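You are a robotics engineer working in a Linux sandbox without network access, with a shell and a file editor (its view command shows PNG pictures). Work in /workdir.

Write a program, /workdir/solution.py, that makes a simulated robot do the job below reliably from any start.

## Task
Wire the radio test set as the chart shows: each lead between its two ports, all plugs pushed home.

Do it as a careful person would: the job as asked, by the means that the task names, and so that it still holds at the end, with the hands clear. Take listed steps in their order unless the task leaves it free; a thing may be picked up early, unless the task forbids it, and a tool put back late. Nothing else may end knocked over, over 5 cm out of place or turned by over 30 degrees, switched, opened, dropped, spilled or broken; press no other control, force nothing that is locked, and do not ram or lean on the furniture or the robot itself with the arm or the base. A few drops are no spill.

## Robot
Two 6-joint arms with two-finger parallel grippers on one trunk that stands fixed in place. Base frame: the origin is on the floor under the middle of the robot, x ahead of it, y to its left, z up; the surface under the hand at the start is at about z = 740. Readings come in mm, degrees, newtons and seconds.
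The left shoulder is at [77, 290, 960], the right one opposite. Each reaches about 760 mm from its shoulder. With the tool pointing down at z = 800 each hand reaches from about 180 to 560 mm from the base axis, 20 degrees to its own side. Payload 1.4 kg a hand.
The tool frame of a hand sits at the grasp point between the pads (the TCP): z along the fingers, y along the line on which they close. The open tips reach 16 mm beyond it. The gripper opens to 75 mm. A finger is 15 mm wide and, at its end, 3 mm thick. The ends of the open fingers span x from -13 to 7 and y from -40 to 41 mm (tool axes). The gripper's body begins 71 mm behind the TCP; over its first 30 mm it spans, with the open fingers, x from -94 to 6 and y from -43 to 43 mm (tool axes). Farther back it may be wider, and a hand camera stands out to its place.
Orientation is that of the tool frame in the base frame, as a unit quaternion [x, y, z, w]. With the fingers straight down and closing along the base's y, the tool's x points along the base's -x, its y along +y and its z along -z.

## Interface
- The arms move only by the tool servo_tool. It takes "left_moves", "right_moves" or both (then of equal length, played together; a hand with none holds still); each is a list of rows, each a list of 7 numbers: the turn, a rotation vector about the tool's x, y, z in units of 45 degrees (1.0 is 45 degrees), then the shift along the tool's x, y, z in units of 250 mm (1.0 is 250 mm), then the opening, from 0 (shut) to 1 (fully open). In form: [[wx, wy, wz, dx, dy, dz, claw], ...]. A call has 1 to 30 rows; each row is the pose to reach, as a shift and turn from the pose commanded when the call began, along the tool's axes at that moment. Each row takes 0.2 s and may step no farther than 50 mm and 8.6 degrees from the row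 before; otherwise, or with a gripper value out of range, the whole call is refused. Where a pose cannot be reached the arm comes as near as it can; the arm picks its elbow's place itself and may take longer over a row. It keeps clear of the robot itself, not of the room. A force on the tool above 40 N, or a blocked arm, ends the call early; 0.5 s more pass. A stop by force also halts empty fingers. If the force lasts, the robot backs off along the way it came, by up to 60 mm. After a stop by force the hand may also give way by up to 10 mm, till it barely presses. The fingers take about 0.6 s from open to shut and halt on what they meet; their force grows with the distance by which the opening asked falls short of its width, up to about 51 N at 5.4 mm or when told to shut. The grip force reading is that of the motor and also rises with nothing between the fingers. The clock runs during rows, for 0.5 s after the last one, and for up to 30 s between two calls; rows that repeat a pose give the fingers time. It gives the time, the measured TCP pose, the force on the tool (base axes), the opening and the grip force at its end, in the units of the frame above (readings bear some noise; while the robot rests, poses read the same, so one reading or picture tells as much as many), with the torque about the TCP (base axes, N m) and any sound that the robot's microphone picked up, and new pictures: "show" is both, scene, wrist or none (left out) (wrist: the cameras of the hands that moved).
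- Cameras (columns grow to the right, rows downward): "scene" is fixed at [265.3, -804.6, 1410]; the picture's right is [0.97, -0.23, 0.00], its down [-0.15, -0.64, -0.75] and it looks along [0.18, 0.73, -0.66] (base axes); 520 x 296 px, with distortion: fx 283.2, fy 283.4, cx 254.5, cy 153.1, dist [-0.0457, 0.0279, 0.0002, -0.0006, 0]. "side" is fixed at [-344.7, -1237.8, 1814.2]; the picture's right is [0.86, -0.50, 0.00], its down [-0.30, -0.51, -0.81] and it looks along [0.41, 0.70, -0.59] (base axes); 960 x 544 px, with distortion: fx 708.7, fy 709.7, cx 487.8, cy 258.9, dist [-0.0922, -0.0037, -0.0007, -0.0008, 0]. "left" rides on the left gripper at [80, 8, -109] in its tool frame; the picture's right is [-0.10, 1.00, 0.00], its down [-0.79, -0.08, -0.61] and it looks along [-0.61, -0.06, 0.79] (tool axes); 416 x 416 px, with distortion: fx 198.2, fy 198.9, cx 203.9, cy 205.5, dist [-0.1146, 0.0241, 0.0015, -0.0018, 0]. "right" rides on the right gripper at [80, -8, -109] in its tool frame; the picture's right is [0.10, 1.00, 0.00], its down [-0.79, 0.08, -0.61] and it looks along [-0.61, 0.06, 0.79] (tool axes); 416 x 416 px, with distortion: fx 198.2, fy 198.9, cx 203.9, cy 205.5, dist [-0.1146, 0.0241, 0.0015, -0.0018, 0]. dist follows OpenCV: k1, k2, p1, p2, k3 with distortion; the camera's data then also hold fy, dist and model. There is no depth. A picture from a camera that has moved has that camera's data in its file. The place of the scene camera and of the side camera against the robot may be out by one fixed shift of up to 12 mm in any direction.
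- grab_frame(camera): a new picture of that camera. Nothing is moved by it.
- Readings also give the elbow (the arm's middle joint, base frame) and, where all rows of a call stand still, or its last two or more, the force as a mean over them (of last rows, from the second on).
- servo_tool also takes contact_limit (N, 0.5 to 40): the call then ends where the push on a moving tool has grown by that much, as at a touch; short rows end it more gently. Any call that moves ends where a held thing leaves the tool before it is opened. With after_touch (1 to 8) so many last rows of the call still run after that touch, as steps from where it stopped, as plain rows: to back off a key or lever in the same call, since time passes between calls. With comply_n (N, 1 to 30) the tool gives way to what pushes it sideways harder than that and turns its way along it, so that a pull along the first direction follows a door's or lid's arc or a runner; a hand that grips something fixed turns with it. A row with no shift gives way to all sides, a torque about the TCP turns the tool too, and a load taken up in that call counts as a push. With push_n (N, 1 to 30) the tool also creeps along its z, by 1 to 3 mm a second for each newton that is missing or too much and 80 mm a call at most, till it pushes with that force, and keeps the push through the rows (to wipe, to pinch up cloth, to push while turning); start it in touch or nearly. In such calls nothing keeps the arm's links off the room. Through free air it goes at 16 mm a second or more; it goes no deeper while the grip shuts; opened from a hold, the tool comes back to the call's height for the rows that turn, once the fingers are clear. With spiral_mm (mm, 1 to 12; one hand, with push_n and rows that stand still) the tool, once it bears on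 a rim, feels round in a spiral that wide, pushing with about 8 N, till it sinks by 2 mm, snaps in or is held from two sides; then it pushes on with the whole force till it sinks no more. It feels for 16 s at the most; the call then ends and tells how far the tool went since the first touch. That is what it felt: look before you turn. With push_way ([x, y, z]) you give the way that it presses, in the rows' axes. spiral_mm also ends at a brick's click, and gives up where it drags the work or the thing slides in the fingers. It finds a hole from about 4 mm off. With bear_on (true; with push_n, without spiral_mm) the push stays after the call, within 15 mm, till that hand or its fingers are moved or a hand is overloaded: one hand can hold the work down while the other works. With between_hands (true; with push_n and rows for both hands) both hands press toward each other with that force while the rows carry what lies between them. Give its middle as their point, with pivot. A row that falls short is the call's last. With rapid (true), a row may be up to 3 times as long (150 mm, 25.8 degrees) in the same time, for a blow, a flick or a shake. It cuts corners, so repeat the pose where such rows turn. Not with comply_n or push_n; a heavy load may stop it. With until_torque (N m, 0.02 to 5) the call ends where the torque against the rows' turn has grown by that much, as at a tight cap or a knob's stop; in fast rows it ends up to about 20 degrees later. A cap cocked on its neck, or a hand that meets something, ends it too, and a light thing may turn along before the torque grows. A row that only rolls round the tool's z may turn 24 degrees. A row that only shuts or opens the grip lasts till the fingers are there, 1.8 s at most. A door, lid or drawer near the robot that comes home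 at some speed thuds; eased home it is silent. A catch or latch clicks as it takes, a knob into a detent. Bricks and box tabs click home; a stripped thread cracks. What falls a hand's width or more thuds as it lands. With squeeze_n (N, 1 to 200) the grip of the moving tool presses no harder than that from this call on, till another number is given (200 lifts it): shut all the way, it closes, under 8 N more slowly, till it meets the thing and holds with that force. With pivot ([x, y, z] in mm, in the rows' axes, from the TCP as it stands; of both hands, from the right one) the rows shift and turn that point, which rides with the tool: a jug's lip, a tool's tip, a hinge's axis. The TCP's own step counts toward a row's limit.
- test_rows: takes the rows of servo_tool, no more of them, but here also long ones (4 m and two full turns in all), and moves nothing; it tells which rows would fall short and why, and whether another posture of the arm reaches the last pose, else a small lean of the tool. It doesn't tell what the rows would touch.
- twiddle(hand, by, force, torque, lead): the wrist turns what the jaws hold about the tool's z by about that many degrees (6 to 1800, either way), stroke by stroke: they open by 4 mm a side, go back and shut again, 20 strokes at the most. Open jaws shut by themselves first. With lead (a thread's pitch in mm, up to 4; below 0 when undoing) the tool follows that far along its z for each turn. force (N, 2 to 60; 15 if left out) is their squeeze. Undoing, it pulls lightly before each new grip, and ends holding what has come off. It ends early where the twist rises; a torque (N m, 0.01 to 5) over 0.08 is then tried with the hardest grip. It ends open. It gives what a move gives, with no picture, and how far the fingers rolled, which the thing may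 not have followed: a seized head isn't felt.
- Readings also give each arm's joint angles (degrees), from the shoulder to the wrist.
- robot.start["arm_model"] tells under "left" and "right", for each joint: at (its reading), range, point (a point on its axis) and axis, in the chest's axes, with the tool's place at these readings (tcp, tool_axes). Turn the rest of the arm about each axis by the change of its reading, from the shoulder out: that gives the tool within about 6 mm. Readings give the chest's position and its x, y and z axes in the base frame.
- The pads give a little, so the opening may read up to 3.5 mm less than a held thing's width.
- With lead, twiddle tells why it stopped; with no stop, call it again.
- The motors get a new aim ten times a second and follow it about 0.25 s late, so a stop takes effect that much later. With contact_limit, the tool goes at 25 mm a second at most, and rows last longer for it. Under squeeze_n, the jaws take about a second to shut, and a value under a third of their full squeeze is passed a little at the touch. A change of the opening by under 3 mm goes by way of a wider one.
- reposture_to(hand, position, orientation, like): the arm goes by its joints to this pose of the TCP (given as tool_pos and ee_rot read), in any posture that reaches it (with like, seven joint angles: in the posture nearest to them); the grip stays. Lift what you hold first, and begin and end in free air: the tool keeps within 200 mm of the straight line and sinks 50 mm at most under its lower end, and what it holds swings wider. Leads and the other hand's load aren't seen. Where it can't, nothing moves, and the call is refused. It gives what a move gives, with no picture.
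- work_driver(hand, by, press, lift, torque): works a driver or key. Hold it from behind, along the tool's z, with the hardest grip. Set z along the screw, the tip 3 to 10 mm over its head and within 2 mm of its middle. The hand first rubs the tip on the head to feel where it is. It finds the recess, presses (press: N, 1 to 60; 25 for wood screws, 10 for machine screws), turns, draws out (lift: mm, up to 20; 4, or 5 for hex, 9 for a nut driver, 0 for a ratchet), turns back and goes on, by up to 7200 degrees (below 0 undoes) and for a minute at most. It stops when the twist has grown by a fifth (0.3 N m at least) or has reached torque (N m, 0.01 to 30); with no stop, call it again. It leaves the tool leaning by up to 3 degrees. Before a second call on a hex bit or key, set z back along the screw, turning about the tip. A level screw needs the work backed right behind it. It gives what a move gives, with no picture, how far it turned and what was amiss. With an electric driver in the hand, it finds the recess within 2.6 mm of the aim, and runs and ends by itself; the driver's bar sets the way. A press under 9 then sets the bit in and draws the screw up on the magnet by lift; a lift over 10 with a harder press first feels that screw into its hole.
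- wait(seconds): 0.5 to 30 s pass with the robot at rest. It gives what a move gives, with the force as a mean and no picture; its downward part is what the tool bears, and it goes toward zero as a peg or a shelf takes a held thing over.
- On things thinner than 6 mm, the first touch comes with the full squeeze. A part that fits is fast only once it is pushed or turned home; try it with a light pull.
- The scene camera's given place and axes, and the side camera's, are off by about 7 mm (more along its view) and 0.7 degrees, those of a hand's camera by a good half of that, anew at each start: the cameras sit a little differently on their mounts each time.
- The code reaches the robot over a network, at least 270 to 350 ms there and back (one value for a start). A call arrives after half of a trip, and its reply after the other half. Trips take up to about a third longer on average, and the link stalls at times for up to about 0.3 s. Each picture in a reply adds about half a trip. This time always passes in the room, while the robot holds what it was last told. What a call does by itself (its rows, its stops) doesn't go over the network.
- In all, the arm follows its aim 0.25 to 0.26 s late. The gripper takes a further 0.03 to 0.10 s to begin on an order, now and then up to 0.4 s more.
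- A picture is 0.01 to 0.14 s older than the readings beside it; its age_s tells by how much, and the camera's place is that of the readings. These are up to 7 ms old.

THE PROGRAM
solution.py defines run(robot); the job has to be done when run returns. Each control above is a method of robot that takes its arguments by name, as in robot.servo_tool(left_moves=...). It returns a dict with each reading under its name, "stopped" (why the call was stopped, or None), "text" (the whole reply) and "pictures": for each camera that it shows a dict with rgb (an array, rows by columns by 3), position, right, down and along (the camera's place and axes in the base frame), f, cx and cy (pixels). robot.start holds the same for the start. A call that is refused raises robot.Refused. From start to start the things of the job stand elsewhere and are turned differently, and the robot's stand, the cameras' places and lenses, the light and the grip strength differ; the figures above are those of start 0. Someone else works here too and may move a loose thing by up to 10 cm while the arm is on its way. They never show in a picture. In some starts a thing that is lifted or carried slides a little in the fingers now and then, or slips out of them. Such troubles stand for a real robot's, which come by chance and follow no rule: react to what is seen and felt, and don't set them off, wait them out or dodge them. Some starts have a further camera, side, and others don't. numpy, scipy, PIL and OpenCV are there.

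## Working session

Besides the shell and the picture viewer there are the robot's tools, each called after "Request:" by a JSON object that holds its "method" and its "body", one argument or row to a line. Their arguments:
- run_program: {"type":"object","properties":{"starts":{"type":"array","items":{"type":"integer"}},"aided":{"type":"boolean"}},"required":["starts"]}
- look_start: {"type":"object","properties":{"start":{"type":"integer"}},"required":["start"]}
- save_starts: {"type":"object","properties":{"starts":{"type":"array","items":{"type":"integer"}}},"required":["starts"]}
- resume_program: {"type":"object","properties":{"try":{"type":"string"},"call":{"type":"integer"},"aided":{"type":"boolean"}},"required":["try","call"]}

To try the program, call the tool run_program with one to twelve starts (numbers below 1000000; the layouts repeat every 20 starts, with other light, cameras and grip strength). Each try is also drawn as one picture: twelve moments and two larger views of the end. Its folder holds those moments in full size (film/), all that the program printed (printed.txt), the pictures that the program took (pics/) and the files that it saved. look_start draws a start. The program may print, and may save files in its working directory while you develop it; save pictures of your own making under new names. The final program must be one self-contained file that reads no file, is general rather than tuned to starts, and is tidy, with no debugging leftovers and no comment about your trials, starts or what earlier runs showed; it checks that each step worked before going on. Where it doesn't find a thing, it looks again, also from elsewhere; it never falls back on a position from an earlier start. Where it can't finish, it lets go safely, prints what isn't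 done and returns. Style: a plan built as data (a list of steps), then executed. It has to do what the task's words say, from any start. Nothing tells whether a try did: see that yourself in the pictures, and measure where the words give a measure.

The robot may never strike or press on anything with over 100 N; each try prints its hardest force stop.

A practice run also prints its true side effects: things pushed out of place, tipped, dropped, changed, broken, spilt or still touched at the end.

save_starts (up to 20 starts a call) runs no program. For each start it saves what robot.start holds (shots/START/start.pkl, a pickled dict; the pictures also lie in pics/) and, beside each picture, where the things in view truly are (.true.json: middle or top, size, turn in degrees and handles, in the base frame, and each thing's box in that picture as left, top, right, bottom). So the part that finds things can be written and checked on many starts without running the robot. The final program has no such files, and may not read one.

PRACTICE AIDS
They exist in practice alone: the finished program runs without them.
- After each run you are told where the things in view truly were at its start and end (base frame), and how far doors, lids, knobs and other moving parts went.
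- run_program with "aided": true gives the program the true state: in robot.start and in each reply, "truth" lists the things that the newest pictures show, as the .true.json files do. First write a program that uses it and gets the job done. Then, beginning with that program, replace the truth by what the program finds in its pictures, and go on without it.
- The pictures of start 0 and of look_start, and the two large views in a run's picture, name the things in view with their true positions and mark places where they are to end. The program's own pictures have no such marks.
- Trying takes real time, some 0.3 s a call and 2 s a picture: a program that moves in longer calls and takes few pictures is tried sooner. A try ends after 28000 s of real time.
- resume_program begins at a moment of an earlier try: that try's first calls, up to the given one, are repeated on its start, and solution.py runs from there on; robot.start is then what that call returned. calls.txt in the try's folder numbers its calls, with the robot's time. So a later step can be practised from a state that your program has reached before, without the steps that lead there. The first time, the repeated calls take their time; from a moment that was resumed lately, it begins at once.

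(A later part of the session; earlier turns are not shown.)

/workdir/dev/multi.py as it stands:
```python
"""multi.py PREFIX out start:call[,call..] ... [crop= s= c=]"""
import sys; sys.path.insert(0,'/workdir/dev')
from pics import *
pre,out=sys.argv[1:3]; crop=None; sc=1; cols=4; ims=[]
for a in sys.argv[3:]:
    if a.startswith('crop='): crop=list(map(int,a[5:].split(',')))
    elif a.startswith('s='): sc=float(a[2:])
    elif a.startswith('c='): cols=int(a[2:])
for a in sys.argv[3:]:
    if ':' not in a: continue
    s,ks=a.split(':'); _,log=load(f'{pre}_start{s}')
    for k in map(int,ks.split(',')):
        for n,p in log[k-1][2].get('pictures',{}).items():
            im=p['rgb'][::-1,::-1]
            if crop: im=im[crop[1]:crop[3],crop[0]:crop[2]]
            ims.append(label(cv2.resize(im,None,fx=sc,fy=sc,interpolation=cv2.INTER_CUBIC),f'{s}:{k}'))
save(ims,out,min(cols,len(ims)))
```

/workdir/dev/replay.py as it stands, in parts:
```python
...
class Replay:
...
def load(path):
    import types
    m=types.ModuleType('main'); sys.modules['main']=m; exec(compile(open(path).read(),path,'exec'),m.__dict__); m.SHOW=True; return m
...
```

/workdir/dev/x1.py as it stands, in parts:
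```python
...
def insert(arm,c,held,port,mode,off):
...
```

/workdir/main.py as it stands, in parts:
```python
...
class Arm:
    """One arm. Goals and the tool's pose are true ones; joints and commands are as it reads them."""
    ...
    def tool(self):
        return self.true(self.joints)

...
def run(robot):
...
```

```bash
cd /workdir && cat src/1_model.py
```

```text
"""Wire the radio test set: pick up each plug and push it home in its port.

The arms' readings are some millimetres and degrees out, so the hand cameras lead the work.
The lettering and the ports on the three units tell where a hand really is, and a plug is
located, on the mat, in the fingers or in its port, by fitting its outline to a picture.
Lengths are in mm. A pose is a 4 x 4 matrix; a plug's x points to its tip and its z up.
"""
from collections import Counter
from dataclasses import dataclass
from itertools import combinations, permutations, product

import cv2
import numpy as np
from scipy.spatial.transform import Rotation

# ------------------------------------------------------------------ the job

CHART = {
    "yellow": (("analyser", "LAN"), ("switch", "LAN")),
    "red": (("analyser", "TX"), ("switch", "A")),
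    "blue": (("analyser", "RX"), ("switch", "B")),
    "orange": (("switch", "C"), ("chamber", "MAIN")),
    "white": (("switch", "D"), ("chamber", "AUX")),
    "black": (("switch", "DC"), ("chamber", "DC")),
}

# ------------------------------------------------------------------ what the things look like

MAT_Z = 740.0
PORT_HEIGHT, LABEL_HEIGHT, LETTER_HEIGHT = 31.0, 53.3, 11.4


@dataclass(frozen=True)
class Unit:
    width: float
    height: float
    ink: int            # 1: light lettering on a dark face, -1: the other way round
    pitch: float
    ports: tuple        # from left to right
    beside: float       # roughly how far to the left of the switch unit it stands
    fittings: tuple = ()    # boxes that stand out from the face

    def offset(self, port):
        """How far to the left of the face's middle a port lies."""
        return ((len(self.ports) - 1) / 2 - self.ports.index(port)) * self.pitch


UNITS = {
    "switch": Unit(330, 68, -1, 52, ("LAN", "A", "B", "C", "D", "DC"), 0),
    "analyser": Unit(210, 128, 1, 55, ("LAN", "TX", "RX"), 320),
    "chamber": Unit(210, 130, -1, 55, ("MAIN", "AUX", "DC"), -320,
                    (((-8, 55, 72), (0, 75, 104)), ((-8, -75, 72), (0, -55, 104)))),
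}


def arc(x, y, rx, ry, start, end):
    angle = np.radians(np.linspace(start, end, 9))
    return list(zip(x + rx * np.cos(angle), y + ry * np.sin(angle)))


GLYPHS = {  # advance and strokes, in letter heights
    "A": (1.05, [[(.14, 0), (.52, 1), (.9, 0)], [(.27, .33), (.77, .33)]]),
    "B": (1.05, [[(.2, 0), (.2, 1)], [(.2, .92), *arc(.6, .72, .22, .2, 90, -90), (.2, .52),
                                      *arc(.62, .3, .26, .22, 90, -90), (.2, .08)]]),
    "C": (1.05, [arc(.55, .5, .39, .43, 35, 325)]),
    "D": (1.05, [[(.2, 0), (.2, 1)], [(.2, .92), *arc(.5, .5, .38, .42, 90, -90), (.2, .08)]]),
    "I": (0.40, [[(.2, 0), (.2, 1)]]),
    "L": (0.89, [[(.2, 1), (.2, .08), (.85, .08)]]),
    "M": (1.21, [[(.19, 0), (.2, 1), (.605, .05), (1.01, 1), (1.02, 0)]]),
    "N": (1.05, [[(.19, 0), (.2, 1), (.85, 0), (.86, 1)]]),
    "R": (1.05, [[(.2, 0), (.2, 1)], [(.2, .92), *arc(.6, .69, .26, .23, 90, -90), (.2, .46)],
                 [(.58, .46), (.89, 0)]]),
    "T": (0.89, [[(.02, .92), (.87, .92)], [(.445, .92), (.445, 0)]]),
    "U": (1.05, [[(.19, 1), *arc(.52, .38, .33, .31, 180, 360), (.85, 1)]]),
    "X": (0.97, [[(.13, 0), (.82, 1)], [(.15, 1), (.84, 0)]]),
}


def ring(x, radius, corners=12):
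    angle = np.arange(corners) * 2 * np.pi / corners
    return np.c_[np.full(corners, x), radius * np.cos(angle), radius * np.sin(angle)]


def oblong(x, width, height, bevel=1.0):
    return np.array([[x, a * (width / 2 - c), b * (height / 2 - bevel + c)]
                     for a in (-1, 1) for b in (-1, 1) for c in (0, bevel)])


@dataclass(frozen=True)
class Shape:
    """A plug as convex solids about the middle of its body."""
    body: np.ndarray
    boot: np.ndarray
    nose: np.ndarray
    shoulder: float     # x of the part that comes up against the port
    tilt: float         # how far the nose is raised while the tip feels for the port

    @property
    def tip(self):
        return self.nose[:, 0].max()


HEX = Shape(np.vstack([ring(12.5, 8, 6), ring(-9.9, 8, 6), ring(-12.5, 5.6, 6)]),
            np.vstack([ring(-12.5, 4.6), ring(-21.8, 2.8)]), np.vstack([ring(12.5, 4.5), ring(25.2, 3)]), 16.7, 9)
LAN = Shape(np.vstack([oblong(14, 16, 14, 1.5), oblong(-13, 16, 14, 1.5), oblong(-14, 14, 12)]),
            np.vstack([ring(-14, 4.4), ring(-22.3, 3.1)]), np.vstack([oblong(14, 12, 8), oblong(27, 12, 8)]), 14.5, 4)
POWER = Shape(np.vstack([oblong(13, 15, 14, 1.5), oblong(-12, 15, 14, 1.5), oblong(-13, 13, 12)]),
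              np.vstack([ring(-13, 4.4), ring(-21.5, 3.0)]), np.vstack([ring(13, 3), ring(25, 3)]), 14.4, 9)
SHAPES = dict(red=HEX, blue=HEX, orange=HEX, white=HEX, yellow=LAN, black=POWER)
PLUG_Z = MAT_Z + 7

COLOURS = {  # colour when the mat has its own, and the range of brightness it comes in
    "red": ((186, 52, 48), .55, 1.3),
    "blue": ((50, 94, 172), .55, 1.3),
    "orange": ((206, 128, 44), .6, 1.25),
    "yellow": ((216, 194, 43), .5, 1.25),
    "white": ((212, 213, 211), .7, 1.3),
    "black": ((50, 52, 52), .2, 1.6),
    "mat": ((109, 163, 139), .65, 1.3),
    "beige": ((196, 181, 161), .6, 1.2),
}
GREYS = ("black", "white")

# One finger, with y counted outwards from its pad, and the gripper's body (tool axes).
FINGER = np.array([(6, 0, 16), (6, 3, 16), (-6, 0, 16), (-6, 2, 16), (-48, 0, -30), (-88, 0, -50),
                   (-88, 8, -58), (6, 0, -62), (6, 24, -58), (-15, 24, -62)], float)
FINGERTIP_EDGE = np.array([(-28.5, 0, -14), (-6, 0, 16), (6, 0, 16), (6, 2.7, 16), (6, 5.2, 2)])
PALM = np.array([(x, y, z) for x in (-50, 8) for y in (-46, 46) for z in (-64, -160)], float)


def edges(corners):
    """Points along all the lines between some corners."""
    corners = np.array(corners, float)
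    pairs = [(a, b) for k, a in enumerate(corners) for b in corners[:k]]
    return np.vstack([np.linspace(a, b, 7) for a, b in pairs])


def box(xs, ys, zs):
    return [(x, y, z) for x in xs for y in ys for z in zs]


JAW = 26.0      # the opening with which plugs are taken
HAND = np.vstack([*[edges((FINGER + [0, JAW / 2, 0]) * [1, side, 1]) for side in (1, -1)],
                  edges(box((-94, 6), (-43, 43), (-71, -101))),
                  edges(box((-80, -10), (-35, 35), (-101, -240))),
                  edges(box((6, 80), (-30, 30), (-100, -125)) + box((99,), (-30, 30), (-121,)))])

# ------------------------------------------------------------------ poses


def pose(position=(0, 0, 0), yaw=0.0, pitch=0.0, roll=0.0):
    """Angles in degrees: yaw to the left, pitch with the nose up."""
    result = np.eye(4)
    if yaw or pitch or roll:
        result[:3, :3] = Rotation.from_euler("ZYX", [yaw, -pitch, roll], degrees=True).as_matrix()
    result[:3, 3] = position
    return result


def hand_pose(position=(0, 0, 0), yaw=0.0, lean=0.0):
    """The tool with its fingers leaning forward from straight down."""
    return pose(position, yaw, lean) @ np.diag([-1.0, 1, -1, 1])


def nudge(twist):
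    """The pose made of a shift and a rotation vector."""
    result = np.eye(4)
    result[:3, :3] = cv2.Rodrigues(np.array(twist[3:], float))[0]
    result[:3, 3] = twist[:3]
    return result


def twist_of(frame):
    return np.r_[frame[:3, 3], Rotation.from_matrix(frame[:3, :3]).as_rotvec()]


def inverse(frame):
    result = np.eye(4)
    result[:3, :3] = frame[:3, :3].T
    result[:3, 3] = -frame[:3, 3] @ frame[:3, :3]
    return result


def carry(frame, points):
    return np.asarray(points, float) @ frame[:3, :3].T + frame[:3, 3]


def shifted(frame, shift):
    return pose(shift) @ frame


def heading(frame):
    return np.degrees(np.arctan2(frame[1, 0], frame[0, 0]))


def wrapped(angle):
    return (angle + 180) % 360 - 180


def gap(a, b):
    return np.linalg.norm(a[:3, 3] - b[:3, 3])


def slopes(function, at, step):
    """The value of a vector function and its derivatives."""
    value = function(at)
    return value, np.stack([(function(at + d) - value) / d.sum() for d in np.eye(len(at)) * step], -1)


TWIST_STEP = np.r_[[1e-2] * 3, [1e-4] * 3]
```

```bash
cd /workdir && cat src/2_vision.py
```

```text
# ------------------------------------------------------------------ pictures


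def camera_pose(picture):
    result = pose(picture["position"])
    axes = np.array([picture["right"], picture["down"], picture["along"]], float).T
    result[:3, :3] = Rotation.from_matrix(axes).as_matrix()
    return result


def sample(image, pixels):
    return cv2.remap(image, pixels.astype(np.float32), None, cv2.INTER_LINEAR, borderMode=cv2.BORDER_REPLICATE)


def widen(mask, radius):
    size = 2 * round(radius) + 1
    return cv2.dilate(mask.astype(np.float32), cv2.getStructuringElement(cv2.MORPH_ELLIPSE, (size, size)))


class View:
    """A picture of a hand camera, with its colours set right by the mat."""

    def __init__(self, picture):
        self.pose = camera_pose(picture)
        self.focal = np.array([picture["f"], picture["fy"]])
        self.centre = np.array([picture["cx"], picture["cy"]])
        self.dist = np.array(picture["dist"], float)
        rgb = picture["rgb"].astype(np.float32)
        self.gray = cv2.cvtColor(rgb, cv2.COLOR_RGB2GRAY)
        red, green, blue = rgb.transpose(2, 0, 1)
        mat = rgb[(green > 1.15 * red) & (green > blue) & (green < 1.6 * blue) & (green > 70)]
        gain = COLOURS["mat"][0] / np.median(mat, axis=0) if len(mat) > 3000 else np.ones(3)
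        self.rgb = rgb * gain.astype(np.float32)
        self.hand = self.units = self.misfit = None

    def project(self, points, camera=None):
        local = carry(inverse(self.pose if camera is None else camera), points)
        flat = local[..., :2] / np.maximum(local[..., 2:], 1e-3)
        flat *= np.minimum(1, 2.2 / (np.linalg.norm(flat, axis=-1, keepdims=True) + 1e-9))
        x, y = flat[..., 0], flat[..., 1]
        k1, k2, p1, p2, k3 = self.dist
        r = x * x + y * y
        bend = 1 + r * (k1 + r * (k2 + r * k3))
        return self.centre + self.focal * np.stack([x * bend + 2 * p1 * x * y + p2 * (r + 2 * x * x),
                                                    y * bend + p1 * (r + 2 * y * y) + 2 * p2 * x * y], -1)

    def on_level(self, pixels, z):
        """The points at height z that these pixels show (far away where they show none)."""
        flat = cv2.undistortPoints(((pixels - self.centre) / self.focal).reshape(-1, 1, 2), np.eye(3), self.dist)
        rays = np.c_[flat[:, 0], np.ones(len(flat))] @ self.pose[:3, :3].T
        return self.pose[:3, 3] + rays * ((z - self.pose[2, 3]) / np.minimum(rays[:, 2], -1e-4))[:, None]

    def inside(self, pixels, margin):
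        return ((pixels > margin) & (pixels < np.array(self.gray.shape[::-1]) - 1 - margin)).all(-1)

    def shows(self, points, margin=4):
        """Which points lie in the picture and not behind the hand."""
        pixels = self.project(points)
        return self.inside(pixels, margin) & (sample(self.hand, pixels[None])[0] < .1)

    def dots(self, points):
        return (self.project(np.array(points)) * 16).round().astype(np.int32)

    def silhouette(self, solids):
        """The pixels that some convex solids cover."""
        mask = np.zeros(self.gray.shape, np.float32)
        for solid in solids:
            solid = solid[carry(inverse(self.pose), solid)[:, 2] > 5]
            if len(solid):
                cv2.fillConvexPoly(mask, cv2.convexHull(self.dots(solid)), 1.0, shift=4)
        return mask

    def mark_hand(self, tool, opening):
        solids = PALM, *[(FINGER + [0, opening / 2, 0]) * [1, side, 1] for side in (1, -1)]
        self.hand = widen(self.silhouette([carry(self.pose @ tool, solid) for solid in solids]), 1.5)

    def in_the_open(self, colour):
        """The likeness to a colour, where neither the hand nor a unit could be taken for it."""
        hidden = np.maximum(self.hand, self.units) if colour in GREYS else self.hand
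        return self.likeness(colour) * (1 - hidden)

    def lead(self, colour):
        """The pixels that show a lead. Faint ones count where they join sure ones."""
        likeness = self.in_the_open(colour)
        sure = cv2.erode(likeness, np.ones((2, 2))) > .65
        for _ in range(0 if colour in GREYS else 12):
            sure = widen(sure, 1) * (likeness > .4)
        return widen(sure, 1)

    def compare(self, colour, dim, bright):
        """How light each pixel would be for this colour, and by how much it differs from it."""
        rgb = np.array(COLOURS[colour][0], np.float32)
        shade = np.clip(self.rgb @ rgb / (rgb @ rgb), dim, bright)
        return shade, np.linalg.norm(self.rgb - shade[..., None] * rgb, axis=-1)

    def sort_colours(self, light=None):
        """Compare the pixels with all colours, allowing for the shadows that the mat shows."""
        if light is None:
            shade, misfit = self.compare("mat", .2, 1)
            plain = (misfit < 2 + 14 * shade).astype(np.float32)
            light = (cv2.GaussianBlur(shade * plain, (0, 0), 5) + .02) / (cv2.GaussianBlur(plain, (0, 0), 5) + .02)
        self.misfit = {name: self.compare(name, dim * light, bright)[1] + 3 for name, (_, dim, bright) in COLOURS.items()}

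    def likeness(self, colour):
        """For each pixel, from 0 to 1, how surely it has this colour."""
        if self.misfit is None:
            self.sort_colours()
        own = self.misfit[colour]
        other = np.min([misfit for name, misfit in self.misfit.items() if name != colour], axis=0)
        return other ** 2 / (other ** 2 + own ** 2) * np.clip(2 - own / 40, 0, 1)


def peak_offset(before, at, after):
    """Where the top of the parabola through three samples lies."""
    return np.clip(.5 * (before - after) / np.minimum(before - 2 * at + after, -1e-6), -1, 1)


def find_edges(image, likeness, pixels, normals, reach):
    """Along each outward normal: how far it is to the edge of the thing, and how clear that is."""
    along = np.arange(-reach - 2, reach + 2.01, .5)
    lines = pixels[:, None] + normals[:, None] * along[:, None]
    colours, like = sample(image, lines), sample(likeness, lines)
    step = np.linalg.norm(colours[:, 5:-1] - colours[:, 1:-5], axis=2)
    drop = np.clip(like[:, :-6] - like[:, 6:], 0, 1)
    along = along[3:-3]
    row = np.arange(len(pixels))
    best = (step * drop * np.exp(-.5 * (along / (reach + .5)) ** 2))[:, 1:-1].argmax(1) + 1
    offset = along[best] + .5 * peak_offset(step[row, best - 1], step[row, best], step[row, best + 1])
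    return offset, np.minimum(step[row, best] / 50, 1) * drop[row, best]


def fit_edges(pixels_at, spread, normals, offsets, clearness, start):
    """The twist, a priori zero within spread, that lays the model's points on the edges found."""
    pixels, slope = slopes(pixels_at, start, TWIST_STEP)
    slope = np.einsum("ni,nij->nj", normals, slope)
    change = np.zeros(6)
    for tolerance in (2.0, 1.0, .5, .5):
        weight = clearness / (1 + ((offsets - slope @ change) / tolerance) ** 2) ** 2 / .6 ** 2
        knowledge = (slope.T * weight) @ slope + np.diag(spread ** -2.0)
        change = np.linalg.solve(knowledge, (slope.T * weight) @ offsets - start / spread ** 2)
    return start + change


def grid(reach):
    return np.stack(np.meshgrid(*[np.arange(-reach, reach + 1.0)] * 2), -1).reshape(-1, 2)


def best_shift(likeness, pixels, normals, reach):
    """The shift of an outline that best parts a colour from the rest, and how well it does."""
    shifts = grid(reach)
    inner, outer = (sample(likeness, pixels + depth * normals + shifts[:, None]) for depth in (-1.3, 1.5))
    scores = (inner - outer).mean(1)
    return shifts[scores.argmax()], scores.max()


# ------------------------------------------------------------------ the fingers in the picture


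def find_tool(views, nominal, opening):
    """The tool's pose in the camera's frame, from pictures with the fingers at one opening."""
    view = views[0]
    image = np.mean([each.rgb for each in views], axis=0)
    darkness = np.clip(1.5 - image.mean(2) / 100, 0, 1)
    stops = np.concatenate([k + (np.arange(n) + .5) / n for k, n in enumerate((14, 7, 3, 14))])

    def contour(stops):
        points = np.stack([np.interp(stops, range(5), axis) for axis in FINGERTIP_EDGE.T], -1)
        return np.vstack([(points + [0, opening / 2, 0]) * [1, side, 1] for side in (1, -1)])

    def pixels_at(twist, points=contour(stops)):
        return view.project(carry(nudge(twist) @ nominal, points), np.eye(4))

    def outline_at(twist):
        pixels = pixels_at(twist)
        normals = (pixels_at(twist, contour(stops + .01)) - pixels)[:, ::-1] * [1, -1]
        for finger in np.split(np.arange(len(pixels)), 2):
            normals[finger] *= np.sign(((pixels[finger] - pixels[finger].mean(0)) * normals[finger]).sum())
        return pixels, normals / np.linalg.norm(normals, axis=1, keepdims=True)

    trials = [(best_shift(darkness, *outline_at([0, 0, depth, 0, 0, 0]), 16), depth) for depth in range(-20, 21, 2)]
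    (shift, _), depth = max(trials, key=lambda trial: trial[0][1])
    twist = np.r_[shift * (nominal[2, 3] + 12 + depth) / view.focal, depth, 0, 0, 0]
    for _ in range(4):
        pixels, normals = outline_at(twist)
        twist = fit_edges(pixels_at, np.r_[5, 5, 10, .003, .003, .007], normals,
                          *find_edges(image, darkness, pixels, normals, 2), twist)
    return nudge(twist) @ nominal


# ------------------------------------------------------------------ the units' faces

FACE_TOP = 72   # the strip of a face that is drawn reaches this high


def letter_height(port):
    return LETTER_HEIGHT * (.92 if port == "MAIN" else 1)


def label_width(port):
    return letter_height(port) * sum(GLYPHS[letter][0] for letter in port)


def draw_face(unit):
    """Lettering and ports as lighter or darker than the face, at 2 pixels a millimetre."""
    letters, holes = np.zeros((2, FACE_TOP * 4, unit.width * 4), np.uint8)

    def dots(points):
        return np.round(((np.array(points) * [1, -1] + [unit.width / 2, FACE_TOP]) * 4 - .5) * 16).astype(np.int32)

    for port in unit.ports:
        middle, size = -unit.offset(port), letter_height(port)
        left = middle - label_width(port) / 2
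        label = np.zeros_like(letters)
        for letter in port:
            advance, strokes = GLYPHS[letter]
            strokes = [dots(np.array(stroke) * size + [left, LABEL_HEIGHT - size / 2]) for stroke in strokes]
            cv2.polylines(label, strokes, False, 255, round(.72 * size) - 1, cv2.LINE_AA, 4)
            left += size * advance
        rows = slice(*(round((FACE_TOP - LABEL_HEIGHT + side * size / 2) * 4) for side in (-1, 1)))
        letters[rows] |= label[rows]
        hole = [(-6.5, -4.7), (6.5, -4.7), (6.5, 4.7), (-6.5, 4.7)] if port == "LAN" else ring(0, 3.6, 16)[:, 1:]
        cv2.fillPoly(holes, [dots(np.array(hole) + [middle, PORT_HEIGHT])], 255, cv2.LINE_AA, 4)
    letters, holes = letters / np.float32(255), holes / np.float32(255)
    if unit.ink > 0:
        rims = cv2.dilate(holes, cv2.getStructuringElement(cv2.MORPH_ELLIPSE, (5, 5)))
        holes = .45 * cv2.erode(holes, np.ones((3, 3))) - .3 * rims
    return cv2.resize(unit.ink * letters - holes, None, fx=.5, fy=.5, interpolation=cv2.INTER_AREA)


FACES = {name: draw_face(unit) for name, unit in UNITS.items()}


def face_pose(place):
    """The frame at the foot of a face's middle, x into the unit, from its x, y and yaw."""
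    return pose((place[0], place[1], MAT_Z), place[2])


def on_face(left, up):
    return np.stack([0 * left, left, up], -1)


def search_face(view, name, xs, y, span, tilts):
    """Look widely for a unit: the match, its place, and two marks as (name, point, pixel)."""
    unit = UNITS[name]
    ink = np.log(cv2.GaussianBlur(view.gray, (0, 0), .6) + 25) * unit.ink
    ink = np.minimum(cv2.morphologyEx(ink, cv2.MORPH_TOPHAT, np.ones((11, 11), np.uint8)), .6)
    ink = cv2.GaussianBlur(ink * (1 - view.hand), (0, 0), 1)
    drawn = cv2.GaussianBlur(np.maximum(FACES[name] * unit.ink, 0), (0, 0), 4)
    drawn = cv2.resize(drawn, None, fx=.25, fy=.25, interpolation=cv2.INTER_AREA)[4:26, 6:-6]
    rows, columns = drawn.shape
    left, up = np.meshgrid(np.arange(columns + span - 1, -columns - span, -2.0), np.arange(61, -62, -2.0))
    best = (0, None, [])
    for x in xs:
        for yaw in range(-15, 16, 6):
            for tilt in tilts:
                points = carry(pose((x, y, MAT_Z + 42), yaw, 0, tilt), on_face(left, up))
                pixels = view.project(points)
                matches = cv2.matchTemplate(sample(ink, pixels), drawn, cv2.TM_CCOEFF_NORMED)
                _, match, _, (j, i) = cv2.minMaxLoc(matches)
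                if match > best[0]:
                    marks = [(name, np.array([0, columns - 1 - 2 * k, LABEL_HEIGHT - .3]), pixels[i + 5, j + k])
                             for k in (columns // 4, 3 * columns // 4)]
                    best = (match, [*points[i:i + rows, j:j + columns].mean((0, 1))[:2], yaw], marks)
    return best


def find_marks(view, name, face, reach):
    """The labels and open ports of a unit near where they are expected, as (name, point, pixel)."""
    unit = UNITS[name]
    marks = []
    for port in unit.ports:
        for up, wide, high in ((LABEL_HEIGHT, label_width(port) / 2 + 3, 9),
                               (PORT_HEIGHT, 10 if port == "LAN" else 7.5, 7.5)):
            point = np.array([0, unit.offset(port), up])
            corners = point + np.array([[0, a * (wide - 3), b * (high - 3)] for a in (-1, 0, 1) for b in (-1, 1)])
            pixels = view.project(carry(face, point + np.array([[0, 0, 0], [0, 1, 0], [0, 0, 1]])))
            scale = np.linalg.norm(pixels[1:] - pixels[0], axis=1)
            if scale.min() < .3 or not view.shows(carry(face, corners)).all():
                continue
            j0, j1 = (round((unit.width / 2 - point[1] + side * wide) * 2) for side in (-1, 1))
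            i0, i1 = (round((FACE_TOP - up + side * high) * 2) for side in (-1, 1))
            drawn = cv2.GaussianBlur(FACES[name], (0, 0), 1.6 / scale[0], sigmaY=1.6 / scale[1])[i0:i1, j0:j1]
            r = 2 * reach
            left, height = np.meshgrid(unit.width / 2 - (np.arange(j0 - r, j1 + r) + .5) / 2,
                                       FACE_TOP - (np.arange(i0 - r, i1 + r) + .5) / 2)
            seen = sample(view.gray, view.project(carry(face, on_face(left, height))))
            matches = cv2.matchTemplate(seen, drawn, cv2.TM_CCOEFF_NORMED)
            _, match, _, (j, i) = cv2.minMaxLoc(matches)
            if match > .78 and 0 < min(i, j) and max(i, j) < 2 * r:
                off = [0, j + peak_offset(*matches[i, j - 1:j + 2]) - r, i + peak_offset(*matches[i - 1:i + 2, j]) - r]
                marks.append((name, point, view.project(carry(face, point - np.array(off) / 2))))
    return marks


# ------------------------------------------------------------------ plugs


def outline(view, shape, plug):
    """Points on a plug that lie on its outline, with their pixels and outward normals."""
    stub = np.vstack([ring(shape.boot[:, 0].min(), 2.3), ring(shape.boot[:, 0].min() - 5, 3.5)])
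    hulls = []
    for solid in (shape.body, shape.boot, stub):
        pixels = view.project(carry(plug, solid))
        order = cv2.convexHull(pixels.astype(np.float32), returnPoints=False).ravel()
        order = np.r_[order, order[0]]
        sides = np.diff(pixels[order], axis=0)
        lengths = np.linalg.norm(sides, axis=1) + 1e-9
        hulls.append((solid[order], pixels[order], lengths, sides[:, ::-1] * [1, -1] / lengths[:, None]))
    parts = []
    for k, (corners, pixels, lengths, normals) in enumerate(hulls[:2]):
        ends = np.r_[0, np.cumsum(lengths)]
        stops = np.arange(.5, ends[-1], 1.0)
        both = np.stack([np.interp(stops, ends, axis) for axis in np.c_[corners, pixels].T], -1)
        both = np.c_[both, normals[np.searchsorted(ends, stops) - 1]]
        for _, other, _, outward in hulls[:k] + hulls[k + 1:]:
            beyond = (((both[:, 3:5] + both[:, 5:])[:, None] - other[:-1]) * outward).sum(-1).max(1)
            both = both[beyond > .3]
        parts.append(both)
    return np.split(np.vstack(parts), [3, 5], axis=1)


def fit_plug(view, colour, guess, spread, reach=3, held=False):
    """A plug's pose near a guess (spread: mm and degrees in its own axes) and how well it fits."""
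    shape, likeness = SHAPES[colour], view.likeness(colour)
    spread = np.r_[spread[:3], np.radians(spread[3:])]

    def visible(twist):
        points, pixels, normals = outline(view, shape, guess @ nudge(twist))
        keep = view.inside(pixels, 3)
        if not held or colour == "black":
            keep &= sample(view.hand, (pixels + 2 * normals)[None])[0] < .1
        return points[keep], pixels[keep], normals[keep], keep.mean()

    twist = np.zeros(6)
    for turn in range(5):
        points, pixels, normals, share = visible(twist)
        if share < (.2 if held else .5):
            return guess, 0.0
        if turn == 0:
            shift, _ = best_shift(likeness, pixels, normals, reach)
            edges = normals @ shift, np.ones(len(points))
        else:
            edges = find_edges(view.rgb, likeness, pixels, normals, 2)
        twist = fit_edges(lambda t: view.project(carry(guess @ nudge(t), points)), spread, normals, *edges, twist)
    return guess @ nudge(twist), best_shift(likeness, pixels, normals, 0)[1]


ON_MAT = (15, 15, 1.0, 8, 4, 15)    # how freely a plug lying on the mat is fitted


def trace_cable(view, likeness, shape, plug):
    """Frames along a plug's cable, 10 mm apart, as far as it is seen."""
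    frames = [plug @ pose((shape.boot[:, 0].min(), 0, -1))]
    turns = np.arange(-40, 41, 5)
    for _ in range(6):
        ways = [frames[-1] @ pose(yaw=turn) for turn in turns]
        pixels = view.project(np.array([carry(way, [(-x, 0, -1) for x in (4, 7, 10, 13)]) for way in ways]))
        scores = sample(likeness, pixels).mean(1) - np.abs(turns) / 400
        if scores.max() < .3:
            break
        frames.append(ways[scores.argmax()] @ pose((-10, 0, -1 if len(frames) < 4 else 0)))
    return frames


def find_plugs(view, colour, on_mat):
    """The plugs of a colour that lie on the mat, as (pose, fit)."""
    shape, likeness, mat = SHAPES[colour], view.in_the_open(colour), view.likeness("mat")
    thickness = cv2.distanceTransform((likeness > .4).astype(np.uint8), cv2.DIST_L2, 5)
    thickness = cv2.GaussianBlur(thickness, (0, 0), 1)
    pixels = np.argwhere((thickness == cv2.dilate(thickness, np.ones((7, 7)))) & (thickness > 1.8))[:, ::-1]
    if not len(pixels):
        return []
    places = view.on_level(pixels.astype(float), PLUG_Z)
    ranges = np.linalg.norm(places - view.pose[:3, 3], axis=1)
    radii = thickness[pixels[:, 1], pixels[:, 0]] * carry(inverse(view.pose), places)[:, 2] / view.focal[0]
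    found = []
    for place in places[(ranges < 430) & (radii > 3.2) & (radii < 13) & on_mat(places)]:
        ground = sample(mat, view.project(place + ring(0, 28, 24)[:, ::-1])[None]).mean()
        if ground < .2 or any(np.linalg.norm(plug[:3, 3] - place) < 12 for plug, _ in found):
            continue
        trials = []
        for yaw in range(-180, 180, 15):
            _, edge, normals = outline(view, shape, pose(place, yaw))
            shift, fit = best_shift(likeness, edge, normals, 5)
            trials.append((fit, yaw, view.project(place) + shift))
        best = max(trials, key=lambda trial: trial[0])
        if best[0] < .3:
            continue
        reverse = max((trial for trial in trials if np.cos(np.radians(trial[1] - best[1])) < -.8), key=lambda t: t[0])
        ways = [fit_plug(view, colour, pose(view.on_level(middle, PLUG_Z)[0], yaw), ON_MAT, 1)
                for _, yaw, middle in (best, reverse)]
        plug, fit = max(ways, key=lambda way: way[1] + .04 * len(trace_cable(view, likeness, shape, way[0])))
        if fit > .33 and all(gap(plug, other) > 12 for other, _ in found):
            found.append((plug, fit))
    return found


class Surroundings:
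    """What lies about a loose plug, as seen from above, with the leads that hang from ports."""

    def __init__(self, view, colour, plug, strung=()):
        self.view, self.plug = view, plug
        shape, own = SHAPES[colour], view.in_the_open(colour)
        scale = view.focal[0] / carry(inverse(view.pose), plug[:3, 3])[2]
        self.cable = trace_cable(view, own, shape, plug)
        body = view.silhouette([carry(plug, solid) for solid in (shape.body, shape.boot)])
        nose = widen(view.silhouette([carry(plug, shape.nose)]), 1)
        lead = np.maximum(body, nose)
        spine = view.dots([plug[:3, 3], *[frame[:3, 3] for frame in self.cable]])
        cv2.polylines(lead, [spine], False, 1.0, max(1, round(4.5 * scale)), shift=4)
        self.leads = {other: view.lead(other) * (1 - widen(lead if other in GREYS else nose, 1))
                      for other in CHART if other != colour}
        things = (view.likeness("mat") < .35) * (1 - np.max([widen(lead, 1), view.hand, view.units], axis=0))
        things = cv2.morphologyEx(things, cv2.MORPH_OPEN, np.ones((2, 2)))
        self.low = np.max([things, *self.leads.values()], axis=0)
        self.foreign = self.low * (1 - widen(own > .5, 1))
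        thick = cv2.distanceTransform(things.astype(np.uint8), cv2.DIST_L2, 5) > 5.5 * scale
        across = np.max(list(self.leads.values()), axis=0) * cv2.erode(body, np.ones((5, 5)))
        self.tall = self.low * np.maximum(widen(thick, 8 * scale), widen(across, 20 * scale))
        self.hanging = np.max([0 * things, *[self.leads[other] for other in strung if other != colour]], axis=0)
        nameless = self.foreign * (1 - np.max(list(self.leads.values()), axis=0))
        for _ in range(15):
            self.hanging = np.maximum(self.hanging, widen(self.hanging, 1) * nameless)
        self.low, self.tall = self.low * (1 - self.hanging), self.tall * (1 - self.hanging)

    def area(self, things, frame, back, front, width, *heights):
        """How many square millimetres of a rectangle are taken by things, on average over some heights."""
        xs, ys = np.meshgrid(np.arange(back, front + .1, 1.5), np.linspace(-width / 2, width / 2, int(width / 1.5)))
        flat = carry(frame, np.stack([xs, ys, 0 * xs], -1).reshape(-1, 3))
        points = np.vstack([flat * [1, 1, 0] + [0, 0, MAT_Z + height] for height in heights])
        return 2.25 * sample(things, self.view.project(points)[None]).sum() / len(heights)

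    def hung(self, frame, back, front, width):
        """The same for the leads that hang from ports, at the height to which they sag there."""
        height = np.interp(self.view.arm.scene.room(frame[None, :3, 3])[0], (40, 110, 140), (30, 12, 8))
        return self.area(self.hanging, frame, back, front, width, height - 6, height + 6)

    def unseen(self, frame):
        """The share of a plug's place that the picture doesn't show."""
        return 1 - self.view.shows(carry(frame, box((-30, 0, 25), (-18, 0, 18), (0,)))).mean()
```

```bash
cd /workdir && python dev/multi.py 020 out 5:142,143,181,182 16:169,170,209,210 c=4 s=1; sed -n '/^142 /,/^150 /p' runs/020_start5/notes.txt | cut -c1-220; grep -m3 survey runs/020_start5/notes.txt | cut -c1-250;  sed -n '/^169 /,/^176 /p' runs/020_start16/notes.txt | cut -c1-220; grep -m3 survey runs/020_start16/notes.txt | cut -c1-250
```

```text
142 416s r locate 12 [0.73, 0.56] [(470, -270, 10)] f[-4. 0. -1.]
142 416s r grip right ('work', 0) 0 0 work 0 False f[-4. 0. -1.]
143 421s r hover 10 0.74 [-0.4 0.2 0.7 -1. 0.4 -0.4] f[-2. 1. 1.]
146 426s r down [4.8 -2.4 13.8] f[-32. 2. 21.]
149 434s r locate 12 [0.73, 0.52] [(470, -270, 10)] f[-3. -0. -0.]
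149 434s r grip right ('work', 35) 10 10 work 0 False f[-3. -0. -0.]
150 439s r hover 9 0.76 [-0.1 0.3 0.6 -0.8 0.4 0.2] f[-2. 0. 1.]
== survey left
4 14s l survey left [7, 9, 17] ['switch', 'analyser'] [483.8 -76.5 0.5 481. 243.4 0.5 0. 0. 0. ] f[-1. 3. 0.]
== survey right
169 496s r locate 7 [0.65, 0.57] [(512, -432, 29), (554, -507, 29)] f[-5. 1. -1.]
169 496s r grip right ('work', 0) 0 0 work 0 False f[-5. 1. -1.]
170 501s r hover 3 0.64 [-0.3 -0.1 0.7 -1.3 0.7 0.2] f[-2. 1. 1.]
172 505s r down [5.8 -0.2 11.8] f[-10. 2. 7.] [('ora', 505, -427, 747, 29, 90)]
175 512s r locate 7 [0.63, 0.54] [(512, -432, 29), (554, -508, 29)] f[-5. 1. -1.]
175 512s r grip right ('work', 35) 10 10 work 0 False f[-5. 1. -1.]
176 517s r hover 2 0.62 [-0.4 -0.2 0.6 -0.3 0.3 0.1] f[-3. 1. 1.]
== survey left
4 12s l survey left [18, 12, 16] ['switch', 'analyser'] [549.9 -26.4 1. 544. 293.6 1.1 0. 0. 0. ] f[-1. 3. -0.]
== survey right
```

View /workdir/v/out.png

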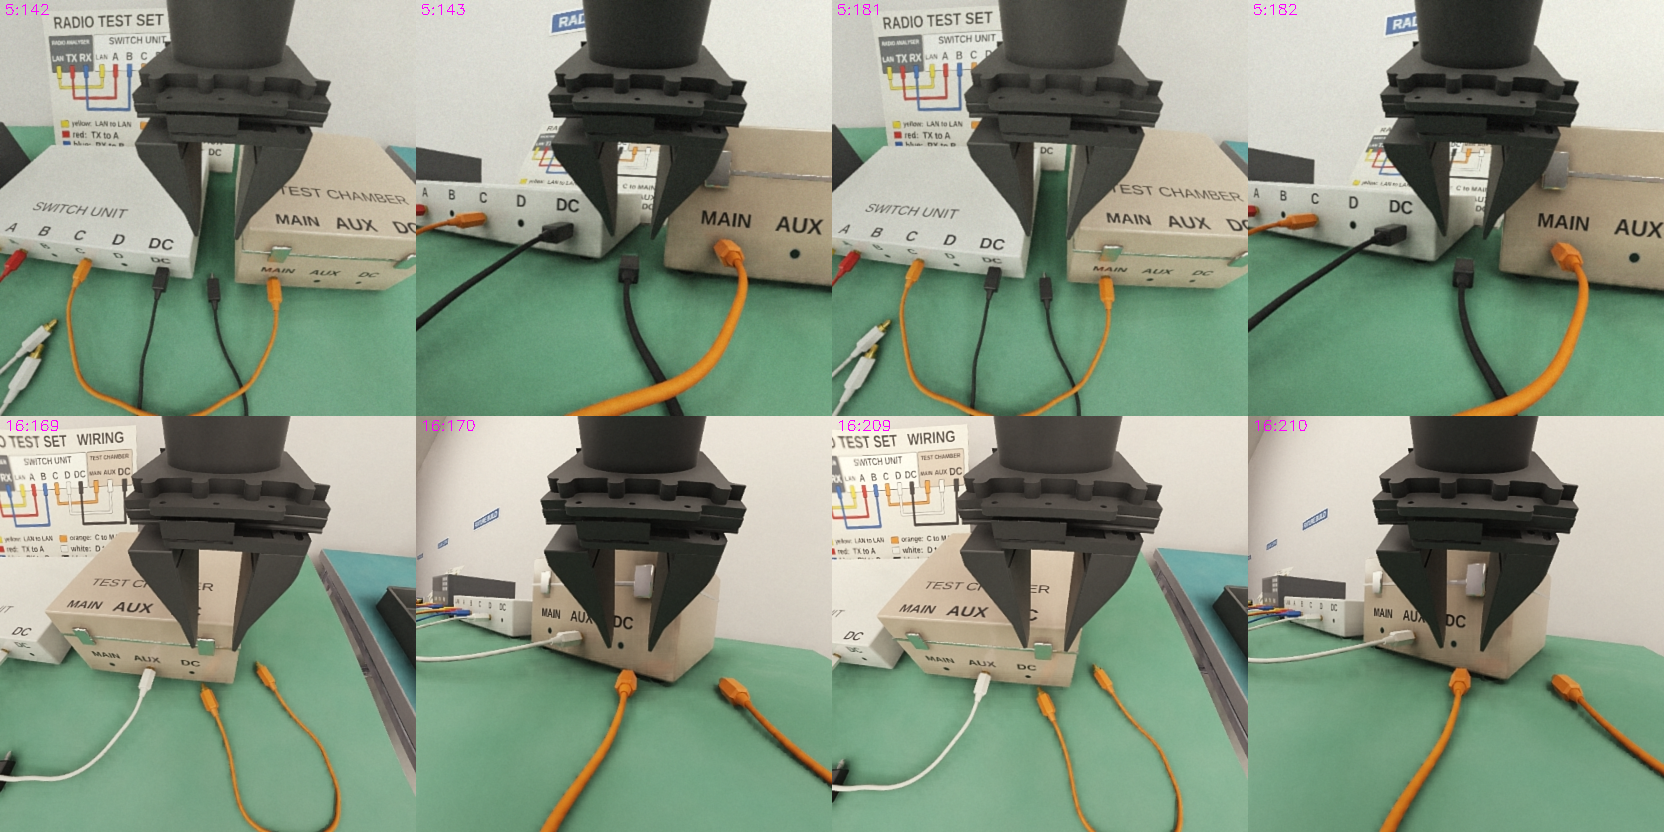

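```bash
cd /workdir && cp -r src v/src_v5 && cp main.py v/main_v5.py && cat dev/offline.py dev/wrap.py && cat dev/views.py | head -50
```

```text
"""offline.py RUN : the present program on a recorded try until it diverges; catches plain bugs"""
import sys; sys.path.insert(0,'/workdir/dev')
from replay import *
import io,contextlib
m=load('/workdir/main.py'); rb=Replay(sys.argv[1])
try: m.run(rb)
except End as e: print(e)


# ---- development only: record every call
import pickle as _pickle, time as _time
_run = run
class _Recorder:
    def __init__(s, robot):
        s.robot, s.start, s.Refused, s.log = robot, robot.start, robot.Refused, []
    def count(s): return len(s.log)
    def __getattr__(s, name):
        def call(**kw):
            t=_time.time()
            try: r = getattr(s.robot, name)(**kw)
            except s.Refused as e:
                s.log.append((name, kw, ('refused', str(e)),0)); raise
            s.log.append((name, kw, r,_time.time()-t)); return r
        return call
def run(robot):
    rec = _Recorder(robot); t=_time.time()
    try: open('main.py','w').write(open('solution.py').read().split('# ---- development only: '+'record')[0])
    except Exception as e: print(e)
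    try: _run(rec)
    finally:
        _pickle.dump((dict(robot.start), rec.log), open('log.pkl', 'wb'))
        print('calls',len(rec.log),'pics',sum(len(e[2].get('pictures',())) for e in rec.log if isinstance(e[2],dict)),'real',round(_time.time()-t),'in calls',round(sum(e[3] for e in rec.log)))
"""replay runs with their own code; keep every look (pose, scene, truth) and every follow"""
import sys,io,contextlib,pickle,os,numpy as np,inspect as I
sys.path.insert(0,'/workdir/dev')
from replay import *
def dump(run):
    m=load(f'/workdir/runs/{run}/main.py'); rb=Replay(run); out=[]
    look=m.Arm.look
    def new(s,*a,**k):
        v=look(s,*a,**k); fr=I.stack(0); names=[f.function for f in fr[1:5]]
        loc={}
        for f in fr[1:6]:
            for key in('colour','port','held','plug','spot'):
                if key in f.frame.f_locals and key not in loc: loc[key]=f.frame.f_locals[key]
        pic=s.reply['pictures'][s.side]
        out.append(dict(run=run,k=rb.k,side=s.side,kind=names[0],stack=names,pic=pic,pose=v.pose.copy(),tic=s.tool_in_camera.copy(),opening=v.opening,agree=list(v.agreeing),
            state=s.scene.state.copy(),found=list(s.scene.found),plugged=set(s.scene.plugged),truth=s.reply.get('truth',[]),**loc))
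        return v
    m.Arm.look=new
    with contextlib.redirect_stdout(io.StringIO()):
        try: m.run(rb)
        except End as e: print(run,e,file=sys.stderr)
        except Exception as e: print(run,repr(e),file=sys.stderr)
    pickle.dump(out,open(f'/workdir/runs/{run}/views.pkl','wb'))
def views(run):
    p=f'/workdir/runs/{run}/views.pkl'
    if not os.path.exists(p): dump(run)
    return pickle.load(open(p,'rb'))
def make(m,d):
    sc=m.Scene(); sc.state=d['state']; sc.found=d['found']; sc.plugged=d['plugged']
    v=m.View(d['pic']); v.pose=d['pose']; v.opening=d['opening']; v.agreeing=d['agree']; v.mark_hand(d['tic'],d['opening'])
    class A: tool_in_camera=d['tic']; scene=sc; side=d['side']
    v.arm=A; sc.mark_units(v)
    return v,sc
if __name__=='__main__':
    for r in sys.argv[1:]: dump(r)
```

```bash
cd /workdir && cat > dev/poses.py <<'EOF'
"""replay runs with their own code; keep the estimated pose after every call"""
import sys,io,contextlib,pickle,os,numpy as np,inspect as I
sys.path.insert(0,'/workdir/dev')
from replay import *
def dump(run):
    m=load(f'/workdir/runs/{run}/main.py'); rb=Replay(run); out={}
    read=m.Arm.read
    def new(s,reply):
        read(s,reply)
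        if rb.k: out[rb.k]=dict(k=rb.k,side=s.side,tool=s.tool.copy(),stack=[f.function for f in I.stack(0)[1:8]],state=s.scene.state.copy(),found=list(s.scene.found),
            plugged=set(s.scene.plugged),force=s.force,opening=s.opening,truth=reply.get('truth',[]),joints=s.joints,command=s.command,stopped=reply.get('stopped'),heard=reply.get('heard'))
    m.Arm.read=new
    os.chdir('/tmp')
    with contextlib.redirect_stdout(io.StringIO()):
        try: m.run(rb)
        except End as e: print(run,e,file=sys.stderr)
        except Exception as e: print(run,repr(e),file=sys.stderr)
    pickle.dump(out,open(f'/workdir/runs/{run}/poses.pkl','wb'))
def poses(run):
    p=f'/workdir/runs/{run}/poses.pkl'
    if not os.path.exists(p): dump(run)
    return pickle.load(open(p,'rb'))
if __name__=='__main__':
    for r in sys.argv[1:]: dump(r)
EOF
cat dev/replay.py; (python dev/poses.py 020_start5 020_start19 & python dev/poses.py 020_start16 020_start2; wait)
```

```text
"""replay a recorded try with a given build; hooks may be set by the caller"""
import pickle,sys,numpy as np
class End(BaseException): pass
class Replay:
    class Refused(Exception): pass
    def __init__(s,run,strict=False):
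        s.start,s.log=pickle.load(open(f'/workdir/runs/{run}/log.pkl','rb')); s.k=0; s.strict=strict; s.last=s.start
    def count(s): return s.k
    def __getattr__(s,name):
        def call(**kw):
            if s.k>=len(s.log): raise End('log ended')
            n,k,r,_=s.log[s.k]; s.k+=1
            if n!=name or set(k)!=set(kw): raise End(f'diverged at call {s.k}: {name} {list(kw)} vs {n} {list(k)}')
            if isinstance(r,tuple): raise s.Refused(r[1])
            s.last=r; return r
        return call
def load(path):
    import types
    m=types.ModuleType('main'); sys.modules['main']=m; exec(compile(open(path).read(),path,'exec'),m.__dict__); m.SHOW=True; return m
def states(run,calls=None,quiet=True,src=None):
    """replay; snapshots of scene and arms just before the call after each given one; all views"""
    import copy,io,contextlib
    m=load(src or f'/workdir/runs/{run}/main.py'); rb=Replay(run); arms={}; out={}; views={}
    init=m.Arm.__init__
    def new(s,*a): init(s,*a); arms[s.side]=s
    m.Arm.__init__=new
    vinit=m.View.__init__
    def vnew(s,*a,**k): vinit(s,*a,**k); views[rb.k]=s
    m.View.__init__=vnew
    def snap():
        sc=arms['left'].scene
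        return copy.deepcopy(dict(scene={k:v for k,v in sc.__dict__.items()},**{k:{a:b for a,b in v.__dict__.items() if a not in('robot','scene','reply')} for k,v in arms.items()}))
    class Spy:
        start=rb.start; Refused=rb.Refused; count=rb.count
        def __getattr__(s,name):
            def call(**kw):
                if calls is None or rb.k in calls: out[rb.k]=snap()
                if calls and rb.k>=max(calls): raise End('done')
                return getattr(rb,name)(**kw)
            return call
    with contextlib.redirect_stdout(io.StringIO() if quiet else sys.stdout):
        try: m.run(Spy())
        except End as e: why=str(e)
        else: why='ran'
    print('replay:',why)
    return m,rb,arms,out,views
```

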